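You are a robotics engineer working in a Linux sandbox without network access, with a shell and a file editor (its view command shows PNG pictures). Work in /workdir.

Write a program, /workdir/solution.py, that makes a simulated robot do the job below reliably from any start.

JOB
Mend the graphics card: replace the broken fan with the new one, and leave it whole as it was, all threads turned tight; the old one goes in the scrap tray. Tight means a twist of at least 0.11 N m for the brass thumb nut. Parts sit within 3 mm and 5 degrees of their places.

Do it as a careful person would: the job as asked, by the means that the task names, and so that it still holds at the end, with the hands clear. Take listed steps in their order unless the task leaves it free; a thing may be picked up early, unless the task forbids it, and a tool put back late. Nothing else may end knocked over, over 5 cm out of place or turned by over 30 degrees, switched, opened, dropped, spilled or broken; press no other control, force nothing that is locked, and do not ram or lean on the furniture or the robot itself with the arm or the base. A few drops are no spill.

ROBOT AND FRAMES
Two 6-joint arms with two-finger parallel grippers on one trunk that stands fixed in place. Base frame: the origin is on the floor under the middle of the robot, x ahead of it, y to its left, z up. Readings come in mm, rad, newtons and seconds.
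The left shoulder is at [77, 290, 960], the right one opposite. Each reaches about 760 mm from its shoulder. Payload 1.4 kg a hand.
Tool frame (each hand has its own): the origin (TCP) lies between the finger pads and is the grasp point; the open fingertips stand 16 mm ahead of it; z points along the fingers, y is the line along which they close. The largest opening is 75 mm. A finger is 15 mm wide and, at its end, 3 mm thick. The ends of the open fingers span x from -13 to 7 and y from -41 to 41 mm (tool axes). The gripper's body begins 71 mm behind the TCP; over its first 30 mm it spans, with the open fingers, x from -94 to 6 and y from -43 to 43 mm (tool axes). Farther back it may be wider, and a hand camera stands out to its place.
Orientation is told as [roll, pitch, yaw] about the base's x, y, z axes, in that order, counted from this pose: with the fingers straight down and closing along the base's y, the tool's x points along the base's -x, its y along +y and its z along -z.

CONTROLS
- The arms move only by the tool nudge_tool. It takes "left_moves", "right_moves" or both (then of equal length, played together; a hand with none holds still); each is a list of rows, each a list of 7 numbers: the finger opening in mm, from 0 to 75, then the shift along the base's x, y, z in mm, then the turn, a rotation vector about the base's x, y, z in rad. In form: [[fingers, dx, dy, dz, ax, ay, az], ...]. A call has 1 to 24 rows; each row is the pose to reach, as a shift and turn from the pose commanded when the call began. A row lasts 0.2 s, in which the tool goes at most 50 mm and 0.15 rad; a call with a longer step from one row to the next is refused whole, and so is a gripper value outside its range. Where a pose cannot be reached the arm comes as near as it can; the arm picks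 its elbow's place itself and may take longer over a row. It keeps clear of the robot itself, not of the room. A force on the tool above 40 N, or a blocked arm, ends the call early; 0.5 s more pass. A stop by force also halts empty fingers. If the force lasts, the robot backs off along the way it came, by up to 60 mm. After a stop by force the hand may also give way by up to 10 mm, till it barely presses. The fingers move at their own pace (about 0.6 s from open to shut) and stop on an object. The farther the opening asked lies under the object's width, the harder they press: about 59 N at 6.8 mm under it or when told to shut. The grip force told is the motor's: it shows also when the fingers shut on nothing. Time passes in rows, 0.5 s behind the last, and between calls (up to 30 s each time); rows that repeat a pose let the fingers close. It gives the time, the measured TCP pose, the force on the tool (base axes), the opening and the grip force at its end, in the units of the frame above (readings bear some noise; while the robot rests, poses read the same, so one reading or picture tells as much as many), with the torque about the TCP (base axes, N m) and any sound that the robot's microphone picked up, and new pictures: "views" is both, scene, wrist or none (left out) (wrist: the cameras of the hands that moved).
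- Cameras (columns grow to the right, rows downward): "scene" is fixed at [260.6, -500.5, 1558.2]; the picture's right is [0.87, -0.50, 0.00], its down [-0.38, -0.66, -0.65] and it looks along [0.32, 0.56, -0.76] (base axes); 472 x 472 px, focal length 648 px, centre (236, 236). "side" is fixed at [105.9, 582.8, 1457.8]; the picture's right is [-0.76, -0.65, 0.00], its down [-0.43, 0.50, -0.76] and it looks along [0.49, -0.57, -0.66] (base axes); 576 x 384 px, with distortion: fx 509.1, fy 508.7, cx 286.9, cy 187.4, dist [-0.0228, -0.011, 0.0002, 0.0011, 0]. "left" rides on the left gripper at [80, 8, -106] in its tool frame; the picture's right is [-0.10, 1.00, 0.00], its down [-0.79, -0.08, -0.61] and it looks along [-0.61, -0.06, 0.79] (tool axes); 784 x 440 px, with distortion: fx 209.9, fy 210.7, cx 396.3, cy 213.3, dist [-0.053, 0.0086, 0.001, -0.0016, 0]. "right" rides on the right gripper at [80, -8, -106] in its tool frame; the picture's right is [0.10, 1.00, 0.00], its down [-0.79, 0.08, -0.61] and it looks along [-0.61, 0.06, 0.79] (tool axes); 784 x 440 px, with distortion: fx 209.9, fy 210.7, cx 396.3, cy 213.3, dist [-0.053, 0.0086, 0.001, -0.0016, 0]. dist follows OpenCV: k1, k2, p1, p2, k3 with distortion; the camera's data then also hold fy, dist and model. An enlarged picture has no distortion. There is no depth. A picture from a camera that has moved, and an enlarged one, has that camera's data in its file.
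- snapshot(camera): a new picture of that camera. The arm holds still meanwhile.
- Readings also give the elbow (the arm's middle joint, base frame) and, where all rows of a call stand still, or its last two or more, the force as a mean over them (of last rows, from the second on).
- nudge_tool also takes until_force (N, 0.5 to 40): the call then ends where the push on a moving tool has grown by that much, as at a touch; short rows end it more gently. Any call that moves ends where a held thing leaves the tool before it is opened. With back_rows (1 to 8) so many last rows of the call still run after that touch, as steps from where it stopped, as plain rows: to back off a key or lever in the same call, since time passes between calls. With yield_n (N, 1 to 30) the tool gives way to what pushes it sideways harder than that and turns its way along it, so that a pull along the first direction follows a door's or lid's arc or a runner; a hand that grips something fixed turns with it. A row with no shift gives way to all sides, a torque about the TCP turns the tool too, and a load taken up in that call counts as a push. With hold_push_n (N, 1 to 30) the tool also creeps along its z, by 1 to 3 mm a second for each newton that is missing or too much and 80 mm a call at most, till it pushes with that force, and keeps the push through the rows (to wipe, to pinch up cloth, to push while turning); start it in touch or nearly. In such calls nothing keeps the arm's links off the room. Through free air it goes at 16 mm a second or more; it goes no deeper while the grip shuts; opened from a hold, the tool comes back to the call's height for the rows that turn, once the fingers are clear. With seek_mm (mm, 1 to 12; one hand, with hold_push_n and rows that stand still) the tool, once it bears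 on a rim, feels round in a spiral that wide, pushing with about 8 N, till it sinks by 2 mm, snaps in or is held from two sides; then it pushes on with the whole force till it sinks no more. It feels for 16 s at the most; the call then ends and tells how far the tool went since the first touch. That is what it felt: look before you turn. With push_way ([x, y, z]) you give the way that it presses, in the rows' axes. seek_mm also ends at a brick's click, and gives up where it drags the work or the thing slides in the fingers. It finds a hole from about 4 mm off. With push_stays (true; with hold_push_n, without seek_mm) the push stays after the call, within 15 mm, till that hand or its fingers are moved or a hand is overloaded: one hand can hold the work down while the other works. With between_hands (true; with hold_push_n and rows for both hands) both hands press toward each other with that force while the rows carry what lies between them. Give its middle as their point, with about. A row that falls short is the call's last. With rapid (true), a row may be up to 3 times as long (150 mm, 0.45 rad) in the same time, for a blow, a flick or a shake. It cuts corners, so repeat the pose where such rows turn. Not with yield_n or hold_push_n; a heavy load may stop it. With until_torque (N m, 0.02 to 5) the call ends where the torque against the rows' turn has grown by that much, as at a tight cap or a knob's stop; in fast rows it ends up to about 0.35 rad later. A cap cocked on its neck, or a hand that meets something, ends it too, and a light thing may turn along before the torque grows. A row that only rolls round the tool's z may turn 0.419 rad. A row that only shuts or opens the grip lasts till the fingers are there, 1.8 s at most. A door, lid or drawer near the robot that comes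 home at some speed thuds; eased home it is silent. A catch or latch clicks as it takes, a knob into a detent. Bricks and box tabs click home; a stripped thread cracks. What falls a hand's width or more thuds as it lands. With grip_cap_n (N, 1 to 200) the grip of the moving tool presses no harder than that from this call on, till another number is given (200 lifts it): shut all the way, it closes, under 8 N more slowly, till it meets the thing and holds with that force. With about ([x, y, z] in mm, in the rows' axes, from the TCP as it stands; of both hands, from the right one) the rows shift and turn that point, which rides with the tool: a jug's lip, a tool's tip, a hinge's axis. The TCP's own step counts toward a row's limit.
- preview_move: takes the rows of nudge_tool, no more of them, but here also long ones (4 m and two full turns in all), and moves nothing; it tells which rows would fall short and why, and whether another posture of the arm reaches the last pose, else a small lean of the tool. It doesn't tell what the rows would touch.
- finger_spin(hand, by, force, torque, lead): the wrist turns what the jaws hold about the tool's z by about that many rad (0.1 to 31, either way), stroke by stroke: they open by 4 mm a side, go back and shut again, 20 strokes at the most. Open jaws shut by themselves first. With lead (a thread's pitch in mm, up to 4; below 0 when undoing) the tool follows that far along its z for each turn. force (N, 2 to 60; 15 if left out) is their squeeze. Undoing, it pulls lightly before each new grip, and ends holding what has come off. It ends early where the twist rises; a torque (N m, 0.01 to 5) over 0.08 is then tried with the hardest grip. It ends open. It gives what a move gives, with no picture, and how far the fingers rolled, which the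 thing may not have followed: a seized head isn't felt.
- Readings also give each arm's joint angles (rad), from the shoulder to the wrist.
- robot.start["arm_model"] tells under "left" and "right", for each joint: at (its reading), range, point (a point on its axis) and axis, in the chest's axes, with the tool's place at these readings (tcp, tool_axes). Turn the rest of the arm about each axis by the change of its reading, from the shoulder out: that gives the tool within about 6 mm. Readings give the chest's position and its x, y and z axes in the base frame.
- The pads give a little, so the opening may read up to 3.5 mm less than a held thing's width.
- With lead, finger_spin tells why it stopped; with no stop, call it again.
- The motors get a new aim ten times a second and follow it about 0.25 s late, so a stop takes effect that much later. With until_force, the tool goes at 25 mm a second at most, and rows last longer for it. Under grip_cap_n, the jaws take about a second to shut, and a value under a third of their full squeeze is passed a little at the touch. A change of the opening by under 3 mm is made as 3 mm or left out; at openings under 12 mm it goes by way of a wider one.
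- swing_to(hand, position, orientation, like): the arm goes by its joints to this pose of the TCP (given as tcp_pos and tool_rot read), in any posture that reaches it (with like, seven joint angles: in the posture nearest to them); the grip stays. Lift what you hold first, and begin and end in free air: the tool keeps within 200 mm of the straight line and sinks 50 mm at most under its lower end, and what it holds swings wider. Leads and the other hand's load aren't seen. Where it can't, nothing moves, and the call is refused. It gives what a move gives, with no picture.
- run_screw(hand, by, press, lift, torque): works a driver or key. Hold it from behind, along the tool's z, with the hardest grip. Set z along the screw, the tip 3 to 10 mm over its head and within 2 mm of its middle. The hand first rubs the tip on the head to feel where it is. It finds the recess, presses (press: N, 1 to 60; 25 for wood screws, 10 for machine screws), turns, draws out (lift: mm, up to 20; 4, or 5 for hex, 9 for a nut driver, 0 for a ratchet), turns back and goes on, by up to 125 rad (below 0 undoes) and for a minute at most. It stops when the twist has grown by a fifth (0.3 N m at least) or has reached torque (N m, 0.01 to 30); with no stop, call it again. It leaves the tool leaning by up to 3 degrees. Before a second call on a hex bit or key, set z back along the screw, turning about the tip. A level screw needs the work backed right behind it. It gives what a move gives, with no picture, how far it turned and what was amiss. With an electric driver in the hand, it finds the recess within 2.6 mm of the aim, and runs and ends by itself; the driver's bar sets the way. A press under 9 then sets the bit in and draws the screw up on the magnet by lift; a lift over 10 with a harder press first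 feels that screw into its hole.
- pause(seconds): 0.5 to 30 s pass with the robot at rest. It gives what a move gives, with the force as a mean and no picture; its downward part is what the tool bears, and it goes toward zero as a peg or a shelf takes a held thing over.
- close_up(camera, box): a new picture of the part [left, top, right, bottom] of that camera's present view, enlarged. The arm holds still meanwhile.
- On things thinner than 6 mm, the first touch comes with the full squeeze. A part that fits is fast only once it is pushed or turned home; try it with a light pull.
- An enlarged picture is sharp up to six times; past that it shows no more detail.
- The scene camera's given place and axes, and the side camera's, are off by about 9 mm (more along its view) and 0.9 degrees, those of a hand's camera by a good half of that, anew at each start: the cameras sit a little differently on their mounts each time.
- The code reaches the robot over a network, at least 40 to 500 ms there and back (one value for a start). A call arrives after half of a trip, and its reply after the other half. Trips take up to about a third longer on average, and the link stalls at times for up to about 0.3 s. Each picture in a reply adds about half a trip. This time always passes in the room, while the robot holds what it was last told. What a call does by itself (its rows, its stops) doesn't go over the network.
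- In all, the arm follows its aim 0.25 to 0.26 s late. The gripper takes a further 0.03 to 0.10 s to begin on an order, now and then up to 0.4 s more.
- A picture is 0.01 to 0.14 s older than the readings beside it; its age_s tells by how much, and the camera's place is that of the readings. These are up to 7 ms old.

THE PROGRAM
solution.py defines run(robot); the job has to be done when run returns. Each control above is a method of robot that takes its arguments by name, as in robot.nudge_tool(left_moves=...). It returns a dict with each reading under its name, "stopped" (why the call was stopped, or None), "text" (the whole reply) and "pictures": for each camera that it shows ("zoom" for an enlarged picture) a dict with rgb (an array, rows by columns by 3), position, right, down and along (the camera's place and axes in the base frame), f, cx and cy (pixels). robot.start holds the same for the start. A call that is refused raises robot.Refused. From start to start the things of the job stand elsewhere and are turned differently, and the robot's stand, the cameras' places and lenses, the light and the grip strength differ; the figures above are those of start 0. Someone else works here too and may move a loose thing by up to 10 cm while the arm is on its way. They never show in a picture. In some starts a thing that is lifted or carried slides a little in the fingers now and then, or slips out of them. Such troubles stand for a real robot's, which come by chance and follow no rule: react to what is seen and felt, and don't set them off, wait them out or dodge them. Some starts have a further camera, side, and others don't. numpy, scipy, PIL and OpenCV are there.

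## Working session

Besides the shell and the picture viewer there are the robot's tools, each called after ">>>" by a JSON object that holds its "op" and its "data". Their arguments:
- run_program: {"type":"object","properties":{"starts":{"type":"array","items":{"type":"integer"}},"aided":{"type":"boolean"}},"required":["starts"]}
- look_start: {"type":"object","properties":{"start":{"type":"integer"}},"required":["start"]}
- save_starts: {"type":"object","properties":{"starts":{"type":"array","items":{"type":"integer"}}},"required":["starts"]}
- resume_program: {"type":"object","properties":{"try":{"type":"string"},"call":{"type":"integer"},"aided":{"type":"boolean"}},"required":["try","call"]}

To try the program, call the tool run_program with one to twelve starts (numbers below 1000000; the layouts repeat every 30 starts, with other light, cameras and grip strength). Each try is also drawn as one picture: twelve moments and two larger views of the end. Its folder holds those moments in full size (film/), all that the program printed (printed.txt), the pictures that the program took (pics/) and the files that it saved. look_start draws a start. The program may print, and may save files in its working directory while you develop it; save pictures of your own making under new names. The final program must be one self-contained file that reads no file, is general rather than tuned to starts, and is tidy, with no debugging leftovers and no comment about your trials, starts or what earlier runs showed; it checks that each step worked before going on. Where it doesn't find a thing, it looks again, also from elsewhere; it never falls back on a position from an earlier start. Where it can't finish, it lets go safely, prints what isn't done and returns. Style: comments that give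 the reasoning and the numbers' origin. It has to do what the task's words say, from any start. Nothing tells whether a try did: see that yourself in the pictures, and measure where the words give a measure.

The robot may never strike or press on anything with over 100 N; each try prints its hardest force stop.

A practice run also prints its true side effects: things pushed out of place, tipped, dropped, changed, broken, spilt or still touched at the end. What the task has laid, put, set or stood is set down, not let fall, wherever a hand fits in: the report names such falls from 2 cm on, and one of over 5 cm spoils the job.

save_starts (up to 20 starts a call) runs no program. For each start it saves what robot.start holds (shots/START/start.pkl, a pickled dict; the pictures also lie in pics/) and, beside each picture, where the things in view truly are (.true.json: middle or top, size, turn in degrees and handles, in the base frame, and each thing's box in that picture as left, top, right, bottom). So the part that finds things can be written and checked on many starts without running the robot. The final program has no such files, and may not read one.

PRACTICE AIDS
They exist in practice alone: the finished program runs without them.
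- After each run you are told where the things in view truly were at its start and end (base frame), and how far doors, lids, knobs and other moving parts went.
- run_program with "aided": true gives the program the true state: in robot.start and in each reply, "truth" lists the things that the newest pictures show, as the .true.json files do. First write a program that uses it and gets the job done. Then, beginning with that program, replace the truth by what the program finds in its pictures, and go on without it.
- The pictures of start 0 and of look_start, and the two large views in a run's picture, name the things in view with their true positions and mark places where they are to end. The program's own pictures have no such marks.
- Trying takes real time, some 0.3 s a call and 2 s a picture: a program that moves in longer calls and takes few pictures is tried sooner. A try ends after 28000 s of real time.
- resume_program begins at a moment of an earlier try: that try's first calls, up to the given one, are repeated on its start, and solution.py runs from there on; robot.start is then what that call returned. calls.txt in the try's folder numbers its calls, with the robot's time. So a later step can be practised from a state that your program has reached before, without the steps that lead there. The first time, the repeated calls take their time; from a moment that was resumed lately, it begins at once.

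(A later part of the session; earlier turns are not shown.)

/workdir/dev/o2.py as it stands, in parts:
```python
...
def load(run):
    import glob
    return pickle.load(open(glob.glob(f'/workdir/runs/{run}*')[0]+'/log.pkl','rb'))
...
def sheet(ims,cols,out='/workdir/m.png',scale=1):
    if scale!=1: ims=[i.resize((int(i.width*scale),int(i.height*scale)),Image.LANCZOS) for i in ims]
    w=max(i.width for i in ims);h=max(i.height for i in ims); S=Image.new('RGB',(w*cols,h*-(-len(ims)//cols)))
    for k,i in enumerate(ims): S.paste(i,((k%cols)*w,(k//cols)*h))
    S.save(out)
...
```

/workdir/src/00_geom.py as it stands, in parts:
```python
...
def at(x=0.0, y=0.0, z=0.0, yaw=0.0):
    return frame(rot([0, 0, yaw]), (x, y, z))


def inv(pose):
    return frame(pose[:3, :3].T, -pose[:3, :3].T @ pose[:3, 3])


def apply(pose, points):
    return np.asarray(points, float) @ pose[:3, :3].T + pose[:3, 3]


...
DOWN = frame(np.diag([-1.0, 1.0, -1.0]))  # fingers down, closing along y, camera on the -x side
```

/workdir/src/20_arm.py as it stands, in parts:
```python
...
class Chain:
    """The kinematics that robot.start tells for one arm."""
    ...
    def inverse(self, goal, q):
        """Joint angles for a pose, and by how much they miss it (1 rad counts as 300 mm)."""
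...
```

```bash
cd /workdir && for f in dev/hooks.py dev/tmp_skills.py dev/e7.py dev/e8.py dev/e9.py dev/o2.py dev/g5.py lay.py; do echo "=== $f"; cat $f; done; python3 lay.py
```

```text
=== dev/hooks.py

# ---- development hooks
import pickle, time
LOG=[]; TRUTH={}
np.set_printoptions(suppress=True,linewidth=170,precision=2)
_call=Link.call
def _logged(self,name,**kw):
    t0=time.time(); o=_call(self,name,**kw); kw['real']=(t0,time.time()); LOG.append((name,kw,o))
    if o.get('truth'): TRUTH['now']=o['truth']
    return o
Link.call=_logged
def tget(name): return [t for t in TRUTH['now'] if t['name']==name and 'centre' in t]
def tsay(*names): print('   truth',[(t['name'][:5],*[int(x) for x in t['centre']],int(t['yaw']),t['tilt']) for n in names for t in tget(n)])
def show(six): return (np.array(six)*[1,1,1,57.3,57.3,57.3]).round(1)
def extra(o): return [l for l in o['text'].split('\n') if not l.startswith(('left','right','chest','time'))] or ''
def say(a,tag=''):
    o=a.link.readings; print(tag,'t',o['time_s'],'F',a.reading('contact_force'),'T',a.reading('wrist_torque'),'g',a.gap,a.reading('grip_force'),'lead',np.degrees(a.lead).round(1),extra(o))
def save(): pickle.dump(LOG,open('log.pkl','wb'))
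_cu=Arm.close_up
def _cu2(self,points):
    v=_cu(self,points); LOG[-1][1].update(pose=v.pose,X=self.camera,gap=self.gap,tool=self.pose,fits=[]); v.log=LOG[-1][1]; return v
Arm.close_up=_cu2
_send=Arm.send
def _send2(self,aims,leads,**kw):
    q0,l0=self.q.copy(),self.lead.copy(); o=_send(self,aims,leads,**kw); LOG[-1][1].update(q0=q0,l0=l0,aim=aims[-1],lead=leads[-1],q1=self.q.copy(),side=self.side); return o
Arm.send=_send2
CK={}
def ck(name,**state):
    CK[name]=(len([1 for l in LOG if l[0]!='start']),pickle.dumps({k:({x:y for x,y in v.__dict__.items() if x not in('link','chain','wide','landmark')} if isinstance(v,Arm) else v) for k,v in state.items()}))
    print('CHECKPOINT',name,CK[name][0]); pickle.dump(CK,open('ck.pkl','wb'))
=== dev/tmp_skills.py
def shroud_model(eye):
    E=rectangle(79,29.5,0,5,1,RED)
    return E[np.sum((eye-E.points)*E.darker,1)<0]+ring([28,0,0],22.5,-1,RED,64)+ring([-28,0,0],22.5,-1,RED,64)
def calibrate(a):
    v=View(a.link.call('close_up',camera=a.side,box=[306,170,486,270])['pictures']['zoom']); E=finger_edges(a.gap); X=inv(a.camera_as_told)
    f=max((Fit(v,lambda e:E,X@at(dx*.8,dy,dx*.6),(8,8,8,.008,.008,.008),(30,20,12,8,5,3,2),X) for dx in(-9,-4.5,0,4.5,9) for dy in(-7,0,7)),key=lambda f:f.count)
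    a.camera=inv(f.pose); print('hand-eye',f.share)
def see(a,W,span=6,learn=None,quiet=False,**kw):
    v=a.close_up(apply(W,corners(95,45))); f=search(v,shroud_model,inv(v.pose)@W,(20,20,20,.07,.07,.1),span,**kw); v.log['fits'].append(f.pose)
    d=untwist(inv(W)@v.pose@f.pose)
    if learn is not None: a.learn(learn,f.pose,f.doubt,772)
    if not quiet: print('  see',show(d),f.count,round(f.share,2))
    return a.pose@a.camera@f.pose
def turn(a,Ax,ang,rise=0,step=.1,**kw):
    n=int(np.ceil(abs(ang)/step)); P=a.pose
    return a.follow([Ax@at(z=rise*i/n,yaw=ang*i/n)@inv(Ax)@P for i in range(1,n+1)],**kw)
FINE=(.6,1,.8*DEG,1.5*DEG)
=== dev/e7.py
FINE=(.7,1.5,1*DEG,2*DEG)
def run(robot):
    L=Link(robot); TRUTH['now']=robot.start['truth']; LOG.append(('start',{},robot.start)); a=Arm(L,'left')
    sh=tget('fan shroud')[0]; psi=np.radians(sh['yaw']); W=at(*sh['centre'][:2],772,psi)
    try:
        a.move(at(300,420,900)@DOWN); calibrate(a)
        y0=a.bearing(W[:3,3])-psi; card=object()
        for k,(u,z,dy) in enumerate([(0,110,0),(-50,60,-1.5),(50,60,1.5),(67,50,-1.3)]):
            a.move(W@at(u,0,z,y0+dy)@DOWN)
            W=see(a,W,32,card,turns=(-.07,0,.07),lifts=(-12,0,12),step=3,quiet=True) if k==0 else see(a,W,10,card,lifts=(-4,0,4),quiet=True)
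        for u in(67,-67):
            a.opening=32; y0=a.bearing(apply(W,[u,0,0]))-yaw_of(W)
            a.move(W@at(u,0,50,y0-1.3)@DOWN); W=see(a,W,quiet=True)
            for k in range(20):
                G=lambda:W@at(u,0,22+k*.4,y0-1.3)@DOWN
                a.move(G())
                W=see(a,W,turns=(-.05,0,.05),quiet=True); n=len(LOG); ok=a.settle(G(),FINE); n=len(LOG)-n; a.relax(); a.fingers(0); P0=a.pose
                o=turn(a,W@at(u),2.6,.4); P1=a.pose
                a.follow([at(z=5)@a.pose]); lift=a.pose[2,3]-P1[2,3]; print(f'{k} {ok} {n} rise {P1[2,3]-P0[2,3]:.1f} lift {lift:.1f}',a.reading('contact_force'),end='')
                W=see(a,W,turns=(-.05,0,.05),quiet=True); tsay('brass thumb nut')
                nz=max(t['centre'][2] for t in tget('brass thumb nut'))
                if nz>785 and lift>2.5:
                    a.follow([at(z=4*i)@a.pose for i in range(1,7)]); say(a,'up'); a.close_up(apply(W@at(u),corners(20,20,(0,45)))); tsay('brass thumb nut','fan shroud'); break
                a.move(P1); a.relax(); a.fingers(32); a.move(at(z=10)@a.pose); turn(a,W@at(u),-2.6)
            break
    finally: save()
=== dev/e8.py
FINE=(.7,1.5,1*DEG,2*DEG)
def run(robot):
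    L=Link(robot); TRUTH['now']=robot.start['truth']; LOG.append(('start',{},robot.start)); a=Arm(L,'left')
    sh=tget('fan shroud')[0]; psi=np.radians(sh['yaw']); W=at(*sh['centre'][:2],772,psi)
    try:
        a.move(at(300,420,900)@DOWN); calibrate(a)
        y0=a.bearing(W[:3,3])-psi; card=object()
        for k,(u,z,dy) in enumerate([(0,110,0),(-50,60,-1.5),(50,60,1.5),(67,50,-1.3)]):
            a.move(W@at(u,0,z,y0+dy)@DOWN)
            W=see(a,W,32,card,turns=(-.07,0,.07),lifts=(-12,0,12),step=3,quiet=True) if k==0 else see(a,W,10,card,lifts=(-4,0,4),quiet=True)
        S=3.4
        for u,spot in((67,(300,400)),(-67,(300,450))):
            a.opening=32; y0=a.bearing(apply(W,[u,0,0]))-yaw_of(W)
            a.move(W@at(u,0,50,y0-S/2)@DOWN); W=see(a,W,quiet=True); s=''
            for k in range(20):
                G=lambda:W@at(u,0,22+k*.43,y0-S/2)@DOWN
                a.move(G())
                W=see(a,W,turns=(-.05,0,.05),quiet=True); n=len(LOG); ok=a.settle(G(),FINE); n=len(LOG)-n; a.relax(); a.fingers(0); P0=a.pose
                o=turn(a,W@at(u),S,.43,step=.13); P1=a.pose
                if k>=9:
                    a.follow([at(z=5)@a.pose]); lift=a.pose[2,3]-P1[2,3]; s+=f' lift {lift:.1f}'
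                    if lift>2: break
                    a.move(P1)
                s+=f' {n}'
                a.relax(); a.fingers(32); a.move(at(z=10)@a.pose); turn(a,W@at(u),-S,step=.13)
            print(k,s); a.follow([at(z=4*i)@a.pose for i in range(1,7)]); a.close_up(apply(W@at(u),corners(20,20,(0,45))));  tsay('brass thumb nut','fan shroud')
            G=at(*spot,740+22,a.bearing(spot))@DOWN; a.move(at(z=70)@G); a.close_up(apply(a.pose,corners(20,20,(0,25)))); a.move(at(z=8)@G); a.move(at(z=-1)@G,step=2); a.relax(); say(a,'down'); a.fingers(32); a.move(at(z=25)@G)
            a.close_up(apply(at(*spot,740),corners(20,20,(0,20)))); a.move(at(z=80)@G); tsay('brass thumb nut')
        ck('nuts_off',a=a,W=W)
        a.opening=75; yaw=wrap(a.bearing(W[:3,3])-yaw_of(W),np.pi); yaw=a.bearing(W[:3,3])-yaw_of(W)-yaw
        for dy in(0,np.pi/2):
            a.move(W@at(0,0,50,wrap(yaw+dy,2*np.pi))@DOWN) if abs(wrap(yaw_of(W)+yaw+dy-a.bearing(W[:3,3])))<1.9 else a.move(W@at(0,0,50,yaw-dy)@DOWN); W=see(a,W)
            for u in(67,-67): a.close_up(apply(W@at(u),corners(15,15,(0,10))))
        a.move(W@at(0,0,40,yaw)@DOWN); a.move(W@at(0,0,22,yaw)@DOWN); W=see(a,W); a.settle(W@at(0,0,22,yaw)@DOWN,FINE); a.move(W@at(0,0,4,yaw)@DOWN,step=4); W=see(a,W); print(a.settle(W@at(0,0,4,yaw)@DOWN,FINE)); a.relax(); a.fingers(0); say(a,'grip'); W=see(a,W)
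        H=inv(a.pose)@W
        a.follow([at(z=2.5*i)@a.pose for i in range(1,19)]); say(a,'lifted'); tsay('fan shroud','graphics card'); see(a,a.pose@H)
        a.move(at(z=30)@a.pose); G=at(410,440,759,yaw_of(W))@inv(H); a.move(at(z=80)@G); a.move(at(z=8)@G); a.move(at(z=-1)@G,step=2); a.relax(); a.fingers(75); a.move(at(z=80)@G); tsay('fan shroud','graphics card')
        ck('shroud_off',a=a,W=W)
        def tour():
            y0=a.bearing(W[:3,3])-yaw_of(W)
            for u,z,dy in[(0,50,0),(28,30,-1.57),(28,30,0),(28,30,1.57)]:
                a.move(W@at(u,0,z,y0+dy)@DOWN); a.close_up(apply(W,corners(105,50,(-30,10)))); a.close_up(apply(W@at(35),corners(42,32,(-13,0))))
        tour()
        F=W@at(28,0,-3); a.opening=66; a.move(F@at(0,0,35,yaw)@DOWN); a.move(F@at(0,0,8,yaw)@DOWN,step=5); a.settle(F@at(0,0,8,yaw)@DOWN,FINE); a.relax(); a.fingers(0); say(a,'fan'); a.close_up(apply(F,corners(35,35,(-10,0))))
        H=inv(a.pose)@F; a.follow([at(z=2.5*i)@a.pose for i in range(1,12)]); say(a,'lifted'); tsay('broken fan','graphics card'); a.close_up(apply(F,corners(35,35,(-10,30))))
        a.move(at(z=40)@a.pose); G=at(280,130,750,yaw_of(W))@inv(H); a.move(at(z=80)@G); a.move(at(z=8)@G); a.move(at(z=-1)@G,step=2); a.relax(); a.fingers(75); a.move(at(z=30)@G); a.close_up(apply(G@H,corners(32,32,(-10,0)))); a.move(at(z=80)@G); tsay('broken fan','graphics card')
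        tour(); ck('fan_off',a=a,W=W)
    finally: save()
=== dev/e9.py
def run(robot):
    L=Link(robot); LOG.append(('start',{},robot.start))
    try:
        for side,s in(('right',-1),('left',1)):
            a=Arm(L,side); a.move(at(270,s*340,930,-s*.3)@DOWN,step=40); calibrate(a)
            a.move(at(330,s*300,1000,-s*.45)@frame(rot([0,-.45,0]))@DOWN,step=40)
            o=L.call('close_up',camera=side,box=[0,0,784,440]); LOG[-1][1].update(pose=a.pose@a.camera,X=a.camera,gap=a.gap,tool=a.pose)
            o=L.call('snapshot',camera=side); LOG[-1][1].update(pose=a.pose@a.camera,X=a.camera,gap=a.gap,tool=a.pose)
            a.move(at(270,s*370,960,0)@DOWN,step=40)
        L.call('snapshot',camera='scene')
    finally: save()
=== dev/o2.py
import pickle,sys,glob,time,numpy as np
exec(''.join(open(f).read() for f in sorted(glob.glob('/workdir/src/*.py'))))
np.set_printoptions(suppress=True,linewidth=190,precision=2)
def load(run):
    import glob
    return pickle.load(open(glob.glob(f'/workdir/runs/{run}*')[0]+'/log.pkl','rb'))
def rp(o,side):
    r,p,y=o[side+'_tool_rot']; return frame(rot([0,0,y])@rot([0,p,0])@rot([r,0,0]),o[side+'_tcp_pos'])@DOWN
def exact(L,side='left'):
    st=L[0][2]; ch=Chain(st['arm_model'][side],st['chest position']); C=rp(st,side); out=[]
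    rq=lambda o:ch.inverse(rp(o,side),np.array(o[side+'_joint angles'])[Chain.JOINTS])[0]
    q=rq(st); c=q
    for i,(n,k,o) in enumerate(L):
        if n!='nudge_tool' or side+'_moves' not in k: continue
        r=k[side+'_moves'][-1]; C=frame(rot(r[4:])@C[:3,:3],C[:3,3]+r[1:4]); q1=rq(o)
        if o['stopped']: C=rp(o,side)
        c1=ch.inverse(C,q1)[0]; out.append(dict(i=i,n=len(k[side+'_moves']),q0=q,q1=q1,c0=c,c1=c1,o=o,k=k)); q,c=q1,c1
    return ch,out
from PIL import Image, ImageDraw
def view(L,i,hide=True):
    n,k,o=L[i]; v=View(list(o['pictures'].values())[0]); v.pose=k['pose']
    if hide: v=v.without(np.max([v.area(apply(inv(k['X']),o)) for o in finger_outlines(k['gap'])],0))
    v.k=k; v.truth=o.get('truth'); return v
def ortho(v,T,z,ur,vr,s=6,grid=10,gain=1.5):
    """T: thing->camera"""
    u,w=np.meshgrid(np.arange(ur[0],ur[1],1/s),np.arange(vr[1],vr[0],-1/s))
    P=apply(T,np.stack([u,w,0*u+z],-1)); im=cv2.remap(v.rgb,v.project(P).astype(np.float32),None,cv2.INTER_CUBIC)
    im=Image.fromarray((255*np.clip(im/255*gain,0,1)**.8).astype(np.uint8)); d=ImageDraw.Draw(im)
    for x in range(int(np.ceil(ur[0]/grid))*grid,ur[1],grid):
        d.text(((x-ur[0])*s-6,0),str(x),fill=(255,255,0))
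        for y in range(int(np.ceil(vr[0]/grid))*grid,vr[1],grid):
            px,py=(x-ur[0])*s,(vr[1]-y)*s; d.line([px-2,py,px+2,py],fill=(255,0,255)); d.line([px,py-2,px,py+2],fill=(255,0,255))
    for y in range(int(np.ceil(vr[0]/grid))*grid,vr[1],grid): d.text((0,(vr[1]-y)*s-5),str(y),fill=(255,255,0))
    return im
def overlay(v,fits,gain=1.4,scale=1):
    im=Image.fromarray((255*np.clip(v.rgb/255*gain,0,1)**.8).astype(np.uint8))
    if scale!=1: im=im.resize((int(im.width*scale),int(im.height*scale)),Image.LANCZOS)
    d=ImageDraw.Draw(im)
    for f in fits:
        sp=(v.project(apply(f.pose,f.edges.points))+.5)*scale-.5
        for p,a,s in zip(sp,f.agreed,f.shown):
            if s: d.ellipse([p[0]-1,p[1]-1,p[0]+1,p[1]+1],fill=(0,255,0) if a else (255,0,0))
    return im
def sheet(ims,cols,out='/workdir/m.png',scale=1):
    if scale!=1: ims=[i.resize((int(i.width*scale),int(i.height*scale)),Image.LANCZOS) for i in ims]
    w=max(i.width for i in ims);h=max(i.height for i in ims); S=Image.new('RGB',(w*cols,h*-(-len(ims)//cols)))
    for k,i in enumerate(ims): S.paste(i,((k%cols)*w,(k//cols)*h))
    S.save(out)
def show(six): return (np.array(six)*[1,1,1,57.3,57.3,57.3]).round(2)
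from scipy.optimize import least_squares
def bundle(views,poses,model,p,free,reaches=(5,3,2,2),fixpose=False,spread=(20,20,20,.1,.1,.1)):
    """model(p,eye,k)->Edges ; point count must not depend on p"""
    p=dict(p)
    for reach in reaches:
        data=[]
        for k,(v,T) in enumerate(zip(views,poses)):
            eye=inv(T)[:3,3]; n,f,g,s=match_edges(v,model(p,eye,k).moved(T),reach); data.append((eye,n,f,g))
        def res(x):
            q=dict(p); q.update({a:p[a]+x[i] for i,a in enumerate(free)}); r=[x[:len(free)]*.02]
            for k,(v,T,(eye,n,f,g)) in enumerate(zip(views,poses,data)):
                d=x[len(free)+6*k:][:6]; r.append(d/np.array(spread)*.3)
                r.append(np.sum((v.project(apply(T@twist(d),model(q,eye,k).points))-f)*n,1)[g])
            return np.concatenate(r)
        s=least_squares(res,np.zeros(len(free)+6*len(views)),loss='cauchy',f_scale=max(.4,reach/5),x_scale=np.r_[[1]*len(free),[1,1,1,.01,.01,.01]*len(views)],max_nfev=12)
        p.update({a:p[a]+s.x[i] for i,a in enumerate(free)}); poses=[T@twist(s.x[len(free)+6*k:][:6]) for k,T in enumerate(poses)]
    sd=np.sqrt(np.diag(np.linalg.inv(s.jac.T@s.jac)))*.4
    print('median res',np.median(abs(s.fun)).round(2),{a:f'{p[a]:.2f}~{sd[i]:.2f}' for i,a in enumerate(free)}); return p,poses
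def seg(a,b,darker,colour,n):
    a,b=np.array(a,float),np.array(b,float); return Edges(a+np.outer((np.arange(n)+.5)/n,b-a),(b-a)/np.linalg.norm(b-a),darker,colour)
=== dev/g5.py
exec(open('/workdir/dev/o2.py').read())
L=load('014'); I,P,p=pickle.load(open('/tmp/P2.pkl','rb')); rng=np.random.default_rng(0)
k=L[388][1]; W=level(k['pose']@k['fits'][0],772)@at(1.3,-1.6)
c=Card(); c.shroud.fitted=False; ims=[]
for i in [399,402,405,408,400,403,406,409,416,418,431,432,434,437,440,441]:
    c.old_fan.fitted=i<417; v=view(L,i); T=inv(v.pose)@W@(at(0,-3) if i>430 else at())
    if i in(416,418): v=v.without(c.old_fan.covers(v,inv(v.k['X'])@inv(L[416][1]['tool'])@W@c.old_fan.seat))
    t=time.time(); F=[search(v,c.edges,[T@twist(rng.normal(0,1,6)*[2,2,1,.008,.008,.015])],(5,5,5,.03,.03,.05),8,1.5) for _ in range(5)]
    f=max(F,key=lambda f:f.count); d=np.array([untwist(inv(f.pose@at(28))@g.pose@at(28)) for g in F])
    print(i,f.count,f.shown.sum(),len(f.shown),[round(float(g.share),2) for g in F],abs(d[:,:3]).max(0),show(f.doubt),round((time.time()-t)/5,2))
    if i in(402,408,418,431): ims.append(overlay(v,[f]))
sheet(ims,2)
=== lay.py
import json,glob,pickle
import numpy as np
def things(s):
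    th={}
    for f in glob.glob(f'/workdir/shots/{s}/pics/*.true.json'):
        for t in json.load(open(f))['things']:
            if 'centre' in t: th.setdefault(t['name'],{})[tuple(t['centre'])]=t
    return {k:list(v.values()) for k,v in th.items()}
if __name__=='__main__':
  for s in range(30):
    th=things(s)
    d=pickle.load(open(f'shots/{s}/start.pkl','rb'))
    f=lambda n:(f"{th[n][0]['centre'][0]:4.0f},{th[n][0]['centre'][1]:5.0f},{th[n][0]['yaw']:5.0f}" if n in th else ' '*16)
    print(f'{s:2d}','sh',f('fan shroud'),'| new',f('new fan'),'| tray',f('scrap tray'),'| leaf',f('leaflet'),'|',len(d['pictures']),[round(x) for x in d['left_tcp_pos']],[round(x) for x in d['right_tcp_pos']],th['graphics card'][0]['foot_top_z'], set(th)-{'fan shroud','new fan','scrap tray','leaflet','graphics card','blue fan','broken fan','brass thumb nut'} or '')
 0 sh  453,   80,  -44 | new  358,  -89,  -90 | tray  570, -150,  -90 | leaf                  | 4 [307, 128, 1007] [260, -75, 1004] [740.0, 780.0] 
 1 sh  317,  304, -112 | new  471,  153,   18 | tray  278,   51,   89 | leaf  706,  304,  -84 | 4 [320, 438, 958] [270, 1, 959] [740.0, 780.0] 
 2 sh  469,  115,  -96 | new  621,  -97,  156 | tray  440, -205,  -64 | leaf                  | 4 [299, 147, 1013] [265, -64, 960] [740.0, 780.0] 
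 3 sh  415,   91, -112 | new  490, -119, -160 | tray  630,  -22,  -41 | leaf  620,  385,  -60 | 4 [290, 163, 986] [311, -116, 958] [740.0, 780.0] 
 4 sh  474,  125,  -45 | new  634,  106,  177 | tray  438, -153,   23 | leaf                  | 4 [276, 188, 1017] [269, -41, 960] [740.0, 780.0] 
 5 sh  552,  142, -131 | new  525, -223,  167 | tray  670, -150,  -90 | leaf                  | 4 [291, 164, 986] [316, -102, 958] [740.0, 780.0] 
 6 sh  444,  162, -130 | new  596,  174,  -16 | tray  558,  -62,  -63 | leaf                  | 4 [345, 307, 958] [269, -19, 960] [740.0, 780.0] 
 7 sh  502,  108,  -70 | new  327,  146,  122 | tray  374, -131,   13 | leaf  731,  196,  -84 | 4 [324, 227, 958] [266, -45, 959] [740.0, 780.0] 
 8 sh  431,  259, -148 | new  385,  103,  176 | tray  564,   50,  168 | leaf                  | 4 [342, 401, 958] [270, 8, 959] [740.0, 780.0] 
 9 sh  462,   34, -105 | new  300,  151, -157 | tray  651,  -56,  -45 | leaf  600,  364,  -38 | 4 [354, 175, 958] [307, -124, 988] [740.0, 780.0] 
10 sh  550,   96,  -67 | new  365, -101,    7 | tray  570, -150,  -90 | leaf                  | 4 [311, 538, 959] [314, -106, 959] [740.0, 780.0] 
11 sh  527,  257, -155 | new  543,   55,  121 | tray  423,  -82,  -67 | leaf                  | 4 [306, 250, 958] [269, -10, 959] [740.0, 780.0] 
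12 sh  410,  188, -134 | new  492,    0,  -54 | tray  570, -150,  -90 | leaf  725,  198,  -79 | 4 [338, 290, 958] [266, -43, 959] [740.0, 780.0] 
13 sh  561,  220,  -51 | new  328, -154,   42 | tray  434,   -5,   81 | leaf                  | 4 [312, 244, 957] [269, -23, 958] [740.0, 780.0] 
14 sh  389,  251,  -75 | new  506,  125,  113 | tray  375,  -44,    5 | leaf                  | 4 [288, 372, 958] [269, 14, 959] [740.0, 780.0] 
15 sh  420,  111,  -54 | new  370, -178, -123 | tray  520, -100,  -90 | leaf  675,  260,  -91 | 4 [288, 169, 1007] [318, -94, 958] [740.0, 780.0] 
16 sh  442,  118,  -20 | new  458, -147, -112 | tray  570, -150,  -90 | leaf                  | 4 [334, 213, 983] [312, -114, 958] [740.0, 780.0] 
17 sh  511,  337, -103 | new  333,  108, -134 | tray  379,  -10, -166 | leaf                  | 4 [243, 311, 958] [268, 37, 959] [740.0, 780.0] 
18 sh  437,  182, -137 | new  282,  -59,  -46 | tray  435,  -33,   -7 | leaf                  | 4 [289, 271, 958] [266, -55, 959] [740.0, 780.0] 
19 sh  467,  205,  -24 | new  460,  -57,  166 | tray  570, -150,  -90 | leaf                  | 4 [329, 222, 958] [269, -45, 958] [740.0, 780.0] 
20 sh  555,   89, -104 | new  437,  -32,   88 | tray  520, -250,  -90 | leaf                  | 4 [256, 471, 1001] [260, -70, 1007] [740.0, 780.0] 
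21 sh  531,  103,  -69 | new  344, -178,  177 | tray  515, -129,  137 | leaf                  | 4 [298, 145, 1023] [311, -120, 989] [740.0, 780.0] 
22 sh  382,  158,  -59 | new  414,    9,   32 | tray  539,  108,   -2 | leaf                  | 4 [306, 248, 957] [271, 3, 960] [740.0, 780.0] 
23 sh  539,   72, -100 | new  353,  -50,   51 | tray  448, -257,  -38 | leaf  762,    8,  -81 | 4 [378, 201, 959] [253, -97, 1001] [740.0, 780.0] 
24 sh  445,  212,  -76 | new  591,  133,   42 | tray  570, -150,  -90 | leaf                  | 4 [319, 232, 1018] [269, -36, 958] [740.0, 780.0] 
25 sh  461,  261,  -55 | new  353, -112,  -54 | tray  486,   42,   53 | leaf                  | 4 [297, 262, 958] [269, 8, 985] [740.0, 780.0] 
26 sh  439,  183, -119 | new  369,  -81,   54 | tray  520,  -50,  -90 | leaf  685,  283,  -98 | 4 [337, 205, 958] [269, -20, 959] [740.0, 780.0] 
27 sh  493,   52,  -91 | new  596,   34,   45 | tray                  | leaf                  | 4 [344, 193, 958] [263, -75, 1015] [740.0, 780.0] 
28 sh  514,  158, -140 | new  377,  -81,   88 | tray  517, -102,  -59 | leaf  763,  270,  -86 | 4 [344, 191, 958] [258, -85, 1012] [740.0, 780.0] 
29 sh  551,   98,  -29 | new  328, -182,   45 | tray  471, -121, -133 | leaf                  | 4 [316, 532, 960] [314, -102, 959] [740.0, 780.0] 
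```

View /workdir/start0/pics/000_scene.png

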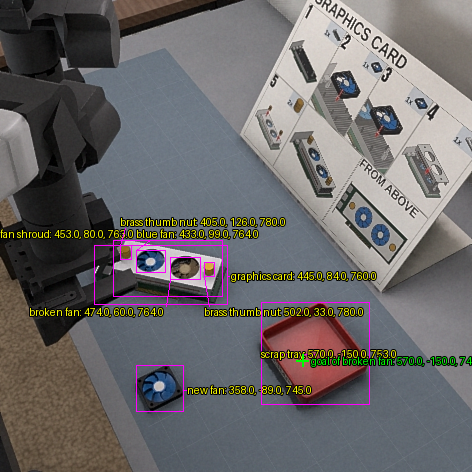

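```bash
cd /workdir && python3 - <<'E'
import json
d=json.load(open('shots/0/pics/000_scene.true.json'))
for t in d['things']: print(t)
print({k:v for k,v in d.items() if k!='things'})
E
cat > dev/h1.py <<'E'
exec(open('/workdir/dev/o2.py').read())
ims=[]
for s in (31,35,39,40,47,50,57,59):
    L=load(f'015_start{s}')
    for i in (5,11):
        if i<len(L) and L[i][2].get('pictures'): ims.append(Image.fromarray(list(L[i][2]['pictures'].values())[0]['rgb']))
sheet(ims,4,scale=.62)
E
python3 dev/h1.py; ls runs
```

```text
{'name': 'graphics card', 'centre': [445.0, 84.0, 760.0], 'size': [186.0, 86.0, 40.0], 'yaw': -44.0, 'tilt': 0, 'foot_top_z': [740.0, 780.0], 'box': [94, 245, 227, 304]}
{'name': 'blue fan', 'centre': [433.0, 99.0, 764.0], 'size': [50.0, 50.0, 10.0], 'yaw': -44.0, 'tilt': 0, 'foot_top_z': [759.0, 769.0], 'box': [136, 250, 165, 272]}
{'name': 'new fan', 'centre': [358.0, -89.0, 745.0], 'size': [50.0, 50.0, 10.0], 'yaw': -90.0, 'tilt': 0, 'foot_top_z': [740.0, 750.0], 'box': [136, 365, 183, 411]}
{'name': 'fan shroud', 'centre': [453.0, 80.0, 763.0], 'size': [158.0, 59.0, 19.0], 'yaw': -44.0, 'tilt': 0, 'foot_top_z': [753.0, 772.0], 'box': [113, 240, 222, 296]}
{'name': 'brass thumb nut', 'centre': [405.0, 126.0, 780.0], 'size': [16.0, 16.0, 16.0], 'yaw': -44.0, 'tilt': 0, 'foot_top_z': [772.0, 788.0], 'box': [120, 245, 131, 259]}
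{'name': 'brass thumb nut', 'centre': [502.0, 33.0, 780.0], 'size': [16.0, 16.0, 16.0], 'yaw': -44.0, 'tilt': 0, 'foot_top_z': [772.0, 788.0], 'box': [204, 262, 214, 276]}
{'name': 'broken fan', 'centre': [474.0, 60.0, 764.0], 'size': [50.0, 50.0, 10.0], 'yaw': -44.0, 'tilt': 0, 'foot_top_z': [759.0, 769.0], 'box': [170, 257, 200, 279]}
{'name': 'scrap tray', 'top': [570.0, -150.0, 744.0], 'size': [112.0, 102.0], 'yaw': -90.0}
{'name': 'scrap tray', 'centre': [570.0, -150.0, 753.0], 'size': [120.0, 110.0, 26.0], 'yaw': -90.0, 'tilt': 0, 'foot_top_z': [740.0, 766.0], 'box': [261, 302, 369, 404]}
{'time_s': 0.0}
003_start2
004_start2
005_start14
006_start1
006_start12
006_start14
006_start22
006_start26
006_start44
006_start48
006_start8
007_start14
007_start22
008_start14
009_start14
010_start14
011_start14
012_start14
013_start14
014_start14
015_start31
015_start33
015_start35
015_start39
015_start40
015_start47
015_start50
015_start53
015_start57
015_start59
```

View /workdir/m.png

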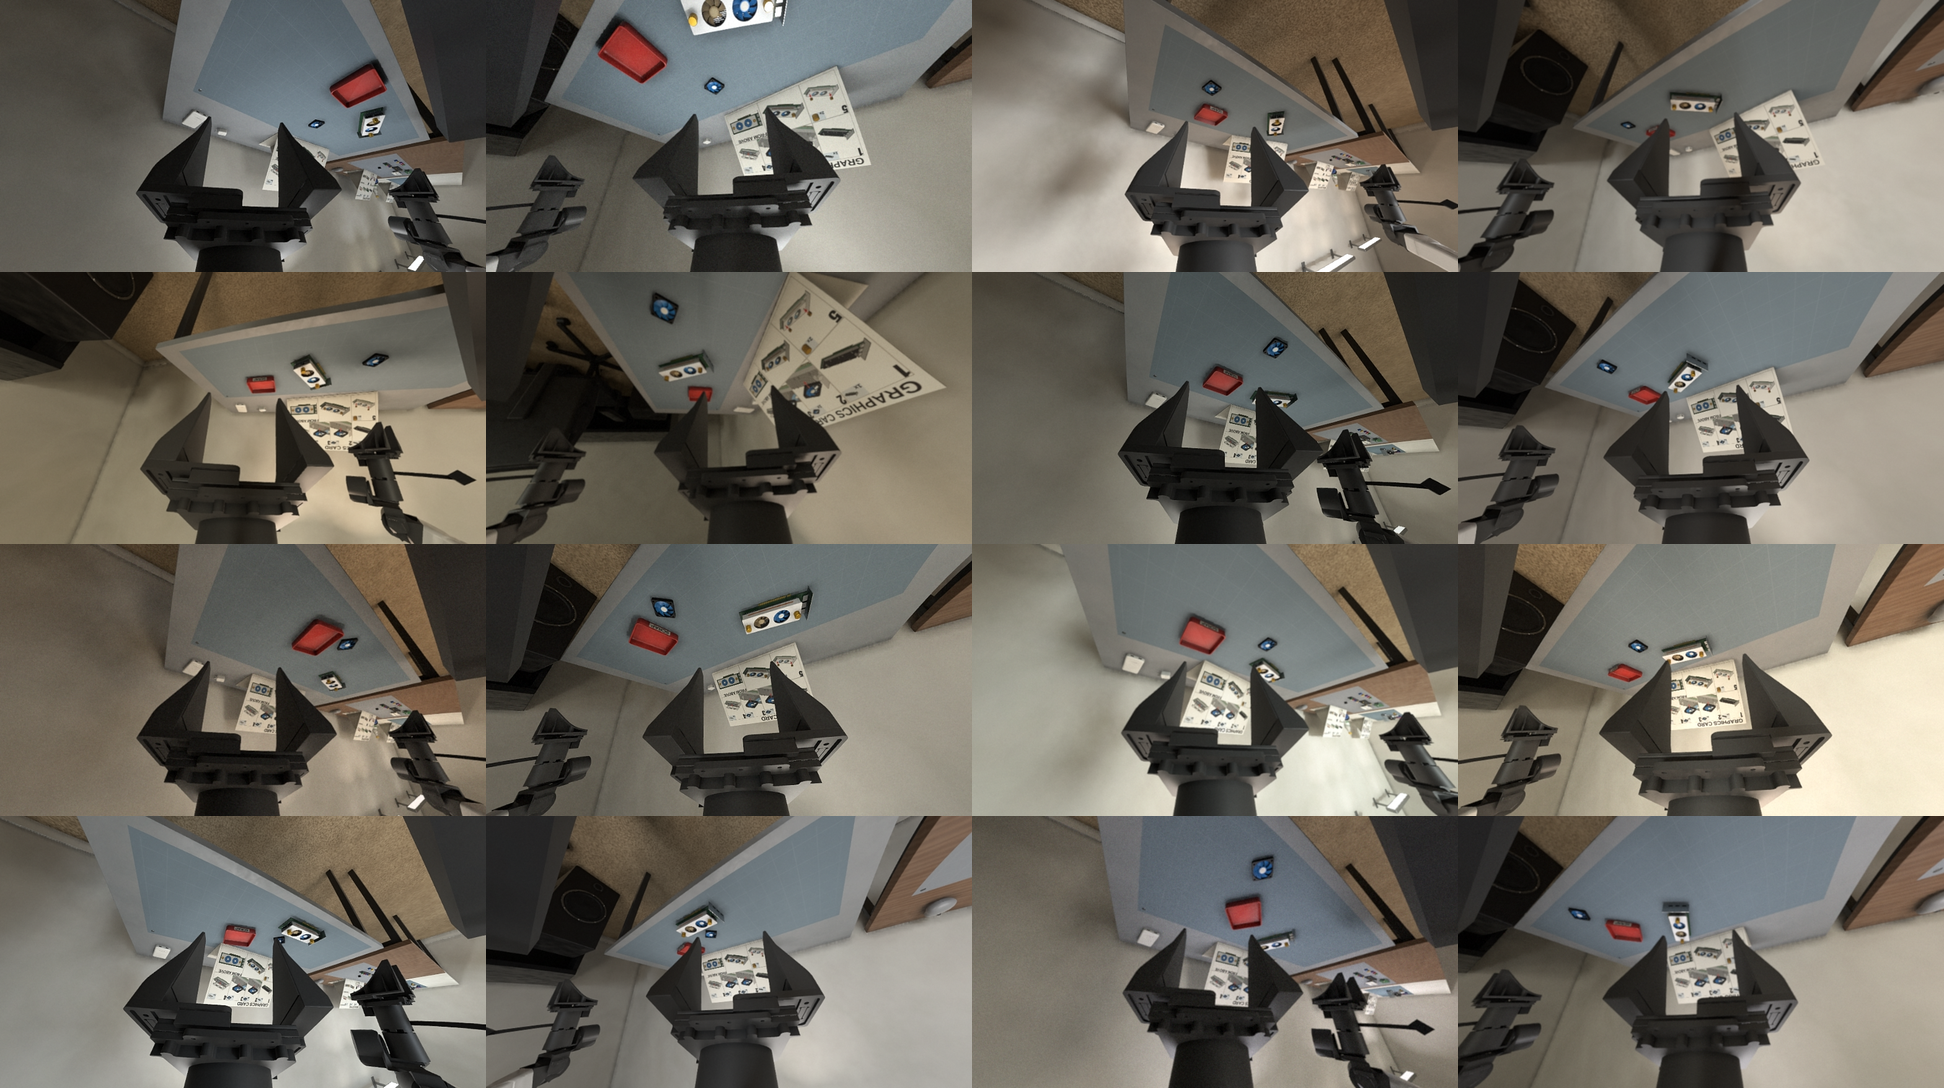

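```bash
cd /workdir && cat > dev/h2.py <<'E'
exec(open('/workdir/dev/o2.py').read())
L=load('014')
ims=[]
for i in (403,406,409,418,432,441):
    o=L[i][2]
    if o.get('pictures'): ims.append(Image.fromarray((255*np.clip(list(o['pictures'].values())[0]['rgb']/255*1.4,0,1)**.7).astype(np.uint8)))
print([i.size for i in ims])
sheet(ims,3)
E
python3 dev/h2.py; ls runs/00{3,4,5}*/pics | head -60
```

```text
[(784, 443), (784, 443), (784, 443), (784, 443), (784, 443), (784, 443)]
runs/003_start2/pics:
000_left.json
000_left.png
000_right.json
000_right.png
000_scene.json
000_scene.png
000_side.json
000_side.png
001_zoom.json
001_zoom.png

runs/004_start2/pics:
000_left.json
000_left.png
000_right.json
000_right.png
000_scene.json
000_scene.png
000_side.json
000_side.png
001_zoom.json
001_zoom.png
002_zoom.json
002_zoom.png
003_zoom.json
003_zoom.png
004_zoom.json
004_zoom.png
005_zoom.json
005_zoom.png
006_zoom.json
006_zoom.png
007_zoom.json
007_zoom.png
008_zoom.json
008_zoom.png
009_zoom.json
009_zoom.png
010_left.json
010_left.png

runs/005_start14/pics:
000_left.json
000_left.png
000_right.json
000_right.png
000_scene.json
000_scene.png
000_side.json
000_side.png
006_zoom.json
006_zoom.png
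007_left.json
007_left.png
009_zoom.json
009_zoom.png
011_zoom.json
011_zoom.png
013_zoom.json
```

View /workdir/m.png

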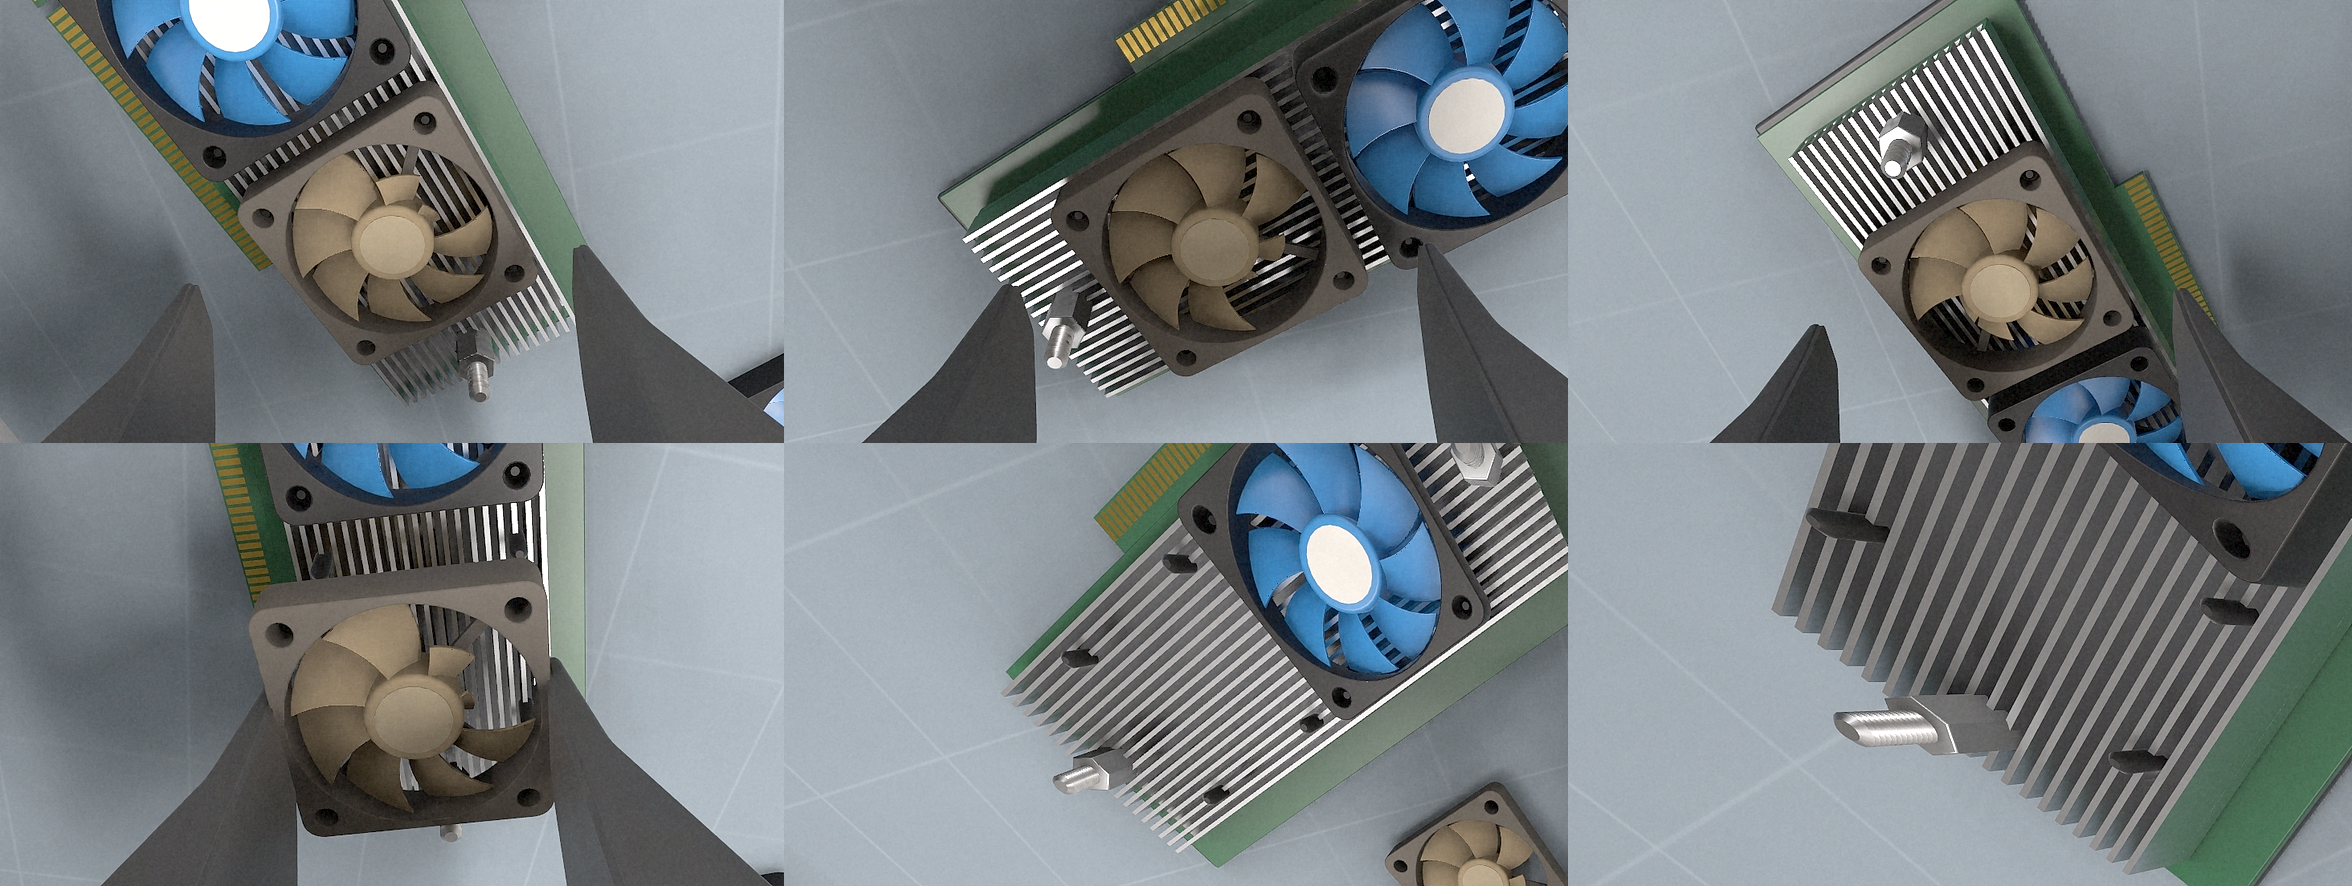

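```bash
cd /workdir && cat > dev/h3.py <<'E'
exec(open('/workdir/dev/o2.py').read())
np.set_printoptions(precision=3)
for s in (0,7):
    st=pickle.load(open(f'/workdir/shots/{s}/start.pkl','rb'))
    for side in('left','right'):
        c=Chain(st['arm_model'][side],st['chest position']); print(side,c.zero,'\n',c.limits.T,'\n',np.c_[c.points,c.axes],'\n',c.tool)
        print('in tool',apply(inv(c.tool),c.points[3:]), (c.axes[3:]@c.tool[:3,:3]))
        print(np.linalg.norm(np.diff(c.points,axis=0),axis=1))
    t=time.time(); c.inverse(at(400,-200,780)@DOWN,c.zero); print(time.time()-t)
    break
print([pickle.load(open(f'/workdir/shots/{s}/start.pkl','rb'))['chest position'] for s in range(0,30,3)])
E
python3 dev/h3.py; cat runs/014*/printed.txt | head -60; tail -5 runs/014*/calls.txt
```

```text
left [0.532 0.258 1.426 1.456 1.56  0.521] 
 [[-2.583 -1.536  0.035 -1.536  0.035 -2.059]
 [ 3.019  2.059  3.054  1.536  3.107  2.059]] 
 [[  59.7    300.1    919.1      0.       0.      -1.   ]
 [  76.9    289.9    960.       0.507    0.862    0.   ]
 [ 135.     255.8   1215.3      0.507    0.862    0.   ]
 [ 350.7    128.9   1247.2      0.507    0.862    0.   ]
 [ 384.9    108.8   1173.3      0.862   -0.507    0.002]
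 [ 350.7    128.5   1137.9      0.004    0.01     1.   ]] 
 [[  -1.       0.011   -0.004  306.2  ]
 [   0.011    1.      -0.01   127.6  ]
 [   0.003   -0.01    -1.    1007.1  ]
 [   0.       0.       0.       1.   ]]
in tool [[ -43.644   -0.707 -240.26 ]
 [ -78.314  -19.68  -166.281]
 [ -44.03     0.021 -130.962]] [[-0.498  0.867 -0.011]
 [-0.867 -0.498  0.   ]
 [ 0.     0.    -1.   ]]
[ 45.527 264.039 252.285  83.874  53.018]
right [0.744 0.236 1.465 1.441 1.562 0.729] 
 [[-2.583 -1.536  0.035 -1.536  0.035 -2.059]
 [ 3.019  2.059  3.054  1.536  3.107  2.059]] 
 [[  59.7   -299.9    919.1      0.       0.       1.   ]
 [  74.4   -286.3    960.      -0.677    0.736    0.   ]
 [ 119.9   -244.5   1216.7     -0.677    0.736    0.   ]
 [ 304.4    -74.7   1244.2     -0.677    0.736    0.   ]
 [ 333.5    -48.    1170.2     -0.736   -0.677    0.001]
 [ 304.2    -74.5   1134.9     -0.007    0.006   -1.   ]] 
 [[  -1.      -0.014   -0.007  259.3  ]
 [  -0.014    1.       0.006  -74.4  ]
 [   0.007    0.006   -1.    1004.2  ]
 [   0.       0.       0.       1.   ]]
in tool [[ -43.505    0.515 -240.294]
 [ -73.475   26.342 -166.331]
 [ -44.029    0.051 -130.996]] [[ 0.666  0.746  0.009]
 [ 0.746 -0.666  0.   ]
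 [ 0.    -0.     1.   ]]
[ 45.54  264.031 252.247  83.879  52.98 ]
0.004065752029418945
[[-0.3, 0.1, 960.0], [-0.1, 0.1, 960.2], [-0.0, -0.0, 959.9], [-0.0, -0.1, 960.1], [0.1, -0.2, 960.1], [0.0, -0.1, 960.1], [0.0, -0.1, 960.0], [-0.0, -0.2, 959.9], [-0.0, 0.0, 960.0], [0.1, 0.0, 960.1]]
hand-eye 0.9090909090909091
11  3 4 4 3 4 4 2 3 3 lift 0.3 2 lift 0.0 1 lift 3.5
   truth [('brass', 371, 315, 780, -74, 0), ('brass', 404, 187, 811, 100, 1), ('fan s', 389, 251, 763, -74, 0)]
down t 290.3 F [0.3, -0.8, -0.1] T [0.02, -0.02, -0.03] g 14.3 50.0 lead [ 0.  -0.1  0.  -0.1  0.   0.1] 
   truth [('brass', 371, 315, 780, -74, 0), ('brass', 294, 397, 748, 43, 0)]
11  4 1 2 2 2 6 6 1 2 lift 0.3 1 lift 0.6 2 lift 5.2
   truth [('brass', 368, 317, 815, 99, 1), ('brass', 294, 397, 748, 43, 0), ('fan s', 388, 252, 763, -74, 0)]
down t 561.6 F [-1.3, -0.7, 1.5] T [0.08, -0.1, -0.01] g 14.6 50.0 lead [ 0.2 -0.  -0.1 -0.   0.1  0. ] 
   truth [('brass', 293, 447, 748, 30, 0), ('brass', 294, 397, 748, 43, 0)]
CHECKPOINT nuts_off 370
  see [ 1.3  0.8  0.4  0.  -0.3 -0.1] 300 1.0
  see [-0.3  0.8  0.2  0.1  0.   0.2] 227 1.0
  see [-0.6 -1.6  0.1 -0.3  0.1 -0.3] 297 0.99
  see [ 0.7  1.2 -0.2  0.4 -0.1  0.3] 273 0.91
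True
grip t 585.8 F [-2.7, 1.1, 1.0] T [-0.02, 0.02, 0.02] g 58.5 50.1 lead [-0.  -0.1 -0.1 -0.1  0.1 -0.1] 
  see [-1.2  0.   0.1 -0.1  0.3  0.1] 221 0.87
lifted t 590.5 F [0.6, -0.1, -4.0] T [-0.06, -0.05, 0.06] g 58.5 50.2 lead [ 0.  -1.8 -0.3  0.2  0.3 -0.1] 
   truth [('fan s', 388, 253, 807, -74, 1), ('graph', 383, 260, 760, -74, 0)]
  see [ 0.   0.  -0.1 -0.  -0.   0. ] 190 0.75
   truth [('fan s', 395, 436, 767, -74, 13), ('graph', 383, 260, 760, -74, 0)]
CHECKPOINT shroud_off 397
fan t 631.8 F [-1.2, -0.5, 0.0] T [-0.05, -0.05, 0.01] g 49.0 50.4 lead [ 0.1 -0.  -0.1  0.1 -0.  -0. ] 
lifted t 635.0 F [-0.8, 0.3, -3.4] T [-0.05, -0.02, 0.03] g 49.0 49.8 lead [-0.  -1.6 -0.8  0.4 -0.  -0.1] 
   truth [('broke', 393, 227, 790, -74, 1), ('graph', 383, 260, 760, -74, 0)]
   truth [('broke', 469, 270, 745, -74, 0), ('graph', 381, 257, 760, -75, 0)]
CHECKPOINT fan_off 441
437 667.8 s close_up
438 667.8 s close_up
439 668.6 s nudge_tool
440 668.7 s close_up
441 668.8 s close_up
```

```bash
cd /workdir && cat > dev/h4.py <<'E'
exec(open('/workdir/dev/o2.py').read())
L=load('014')
for i in range(412,431):
    n,k,o=L[i]
    print(i,n,len(k.get('left_moves',[])),o.get('time_s'),o.get('left_tcp_pos'),o.get('left_finger_gap'),o.get('left_contact_force'),o.get('stopped'),[l for l in o['text'].split('\n') if not l.startswith(('left','right','chest','time'))][:3] if n!='close_up' else [(t['name'],t['centre']) for t in o.get('truth',[]) if 'broken' in t['name']])
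E
python3 dev/h4.py
```

```text
412 nudge_tool 8 628.8 [395.1, 228.2, 775.9] 66.1 [0.1, -0.6, 2.7] None []
413 nudge_tool 1 629.6 [396.1, 228.0, 776.5] 66.1 [0.8, -0.8, -0.6] None []
414 nudge_tool 1 630.3 [396.4, 228.2, 776.6] 66.1 [0.5, 0.1, -1.3] None []
415 nudge_tool 1 631.8 [395.9, 228.1, 776.6] 49.0 [-1.2, -0.5, 0.0] None []
416 close_up 0 None None None None None [('broken fan', [397.0, 226.0, 764.0])]
417 nudge_tool 13 635.0 [392.9, 228.4, 803.1] 49.0 [-0.8, 0.3, -3.4] None []
418 close_up 0 None None None None None [('broken fan', [393.0, 227.0, 790.0])]
419 nudge_tool 4 636.5 [394.2, 228.4, 846.6] 49.0 [-0.2, 0.8, -2.8] None []
420 nudge_tool 9 637.6 [351.9, 194.1, 843.5] 49.0 [4.4, -3.0, -1.1] None []
421 nudge_tool 9 640.0 [357.7, 204.4, 782.4] 49.0 [3.3, -0.2, 11.1] None []
422 nudge_tool 23 645.2 [414.4, 240.6, 786.5] 49.0 [6.4, 0.5, 2.3] None []
423 nudge_tool 21 650.0 [399.2, 224.0, 781.3] 49.0 [8.3, 3.7, 0.9] None []
424 nudge_tool 17 653.9 [391.8, 212.2, 780.6] 49.0 [7.8, 5.7, 9.4] None []
425 nudge_tool 4 655.3 [469.2, 269.8, 792.1] 49.0 [-5.8, 1.8, 2.1] None []
426 nudge_tool 1 656.2 [469.8, 271.8, 791.3] 75.0 [-6.0, 0.0, 0.5] None []
427 nudge_tool 13 659.4 [349.1, 195.8, 795.9] 75.0 [4.4, -1.7, -1.7] None []
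428 close_up 0 None None None None None [('broken fan', [469.0, 270.0, 745.0])]
429 nudge_tool 8 661.7 [350.7, 196.1, 846.1] 75.0 [5.6, -1.9, -1.0] None []
430 nudge_tool 16 665.4 [474.1, 313.9, 828.1] 75.0 [-9.2, -1.1, -0.1] None []
```

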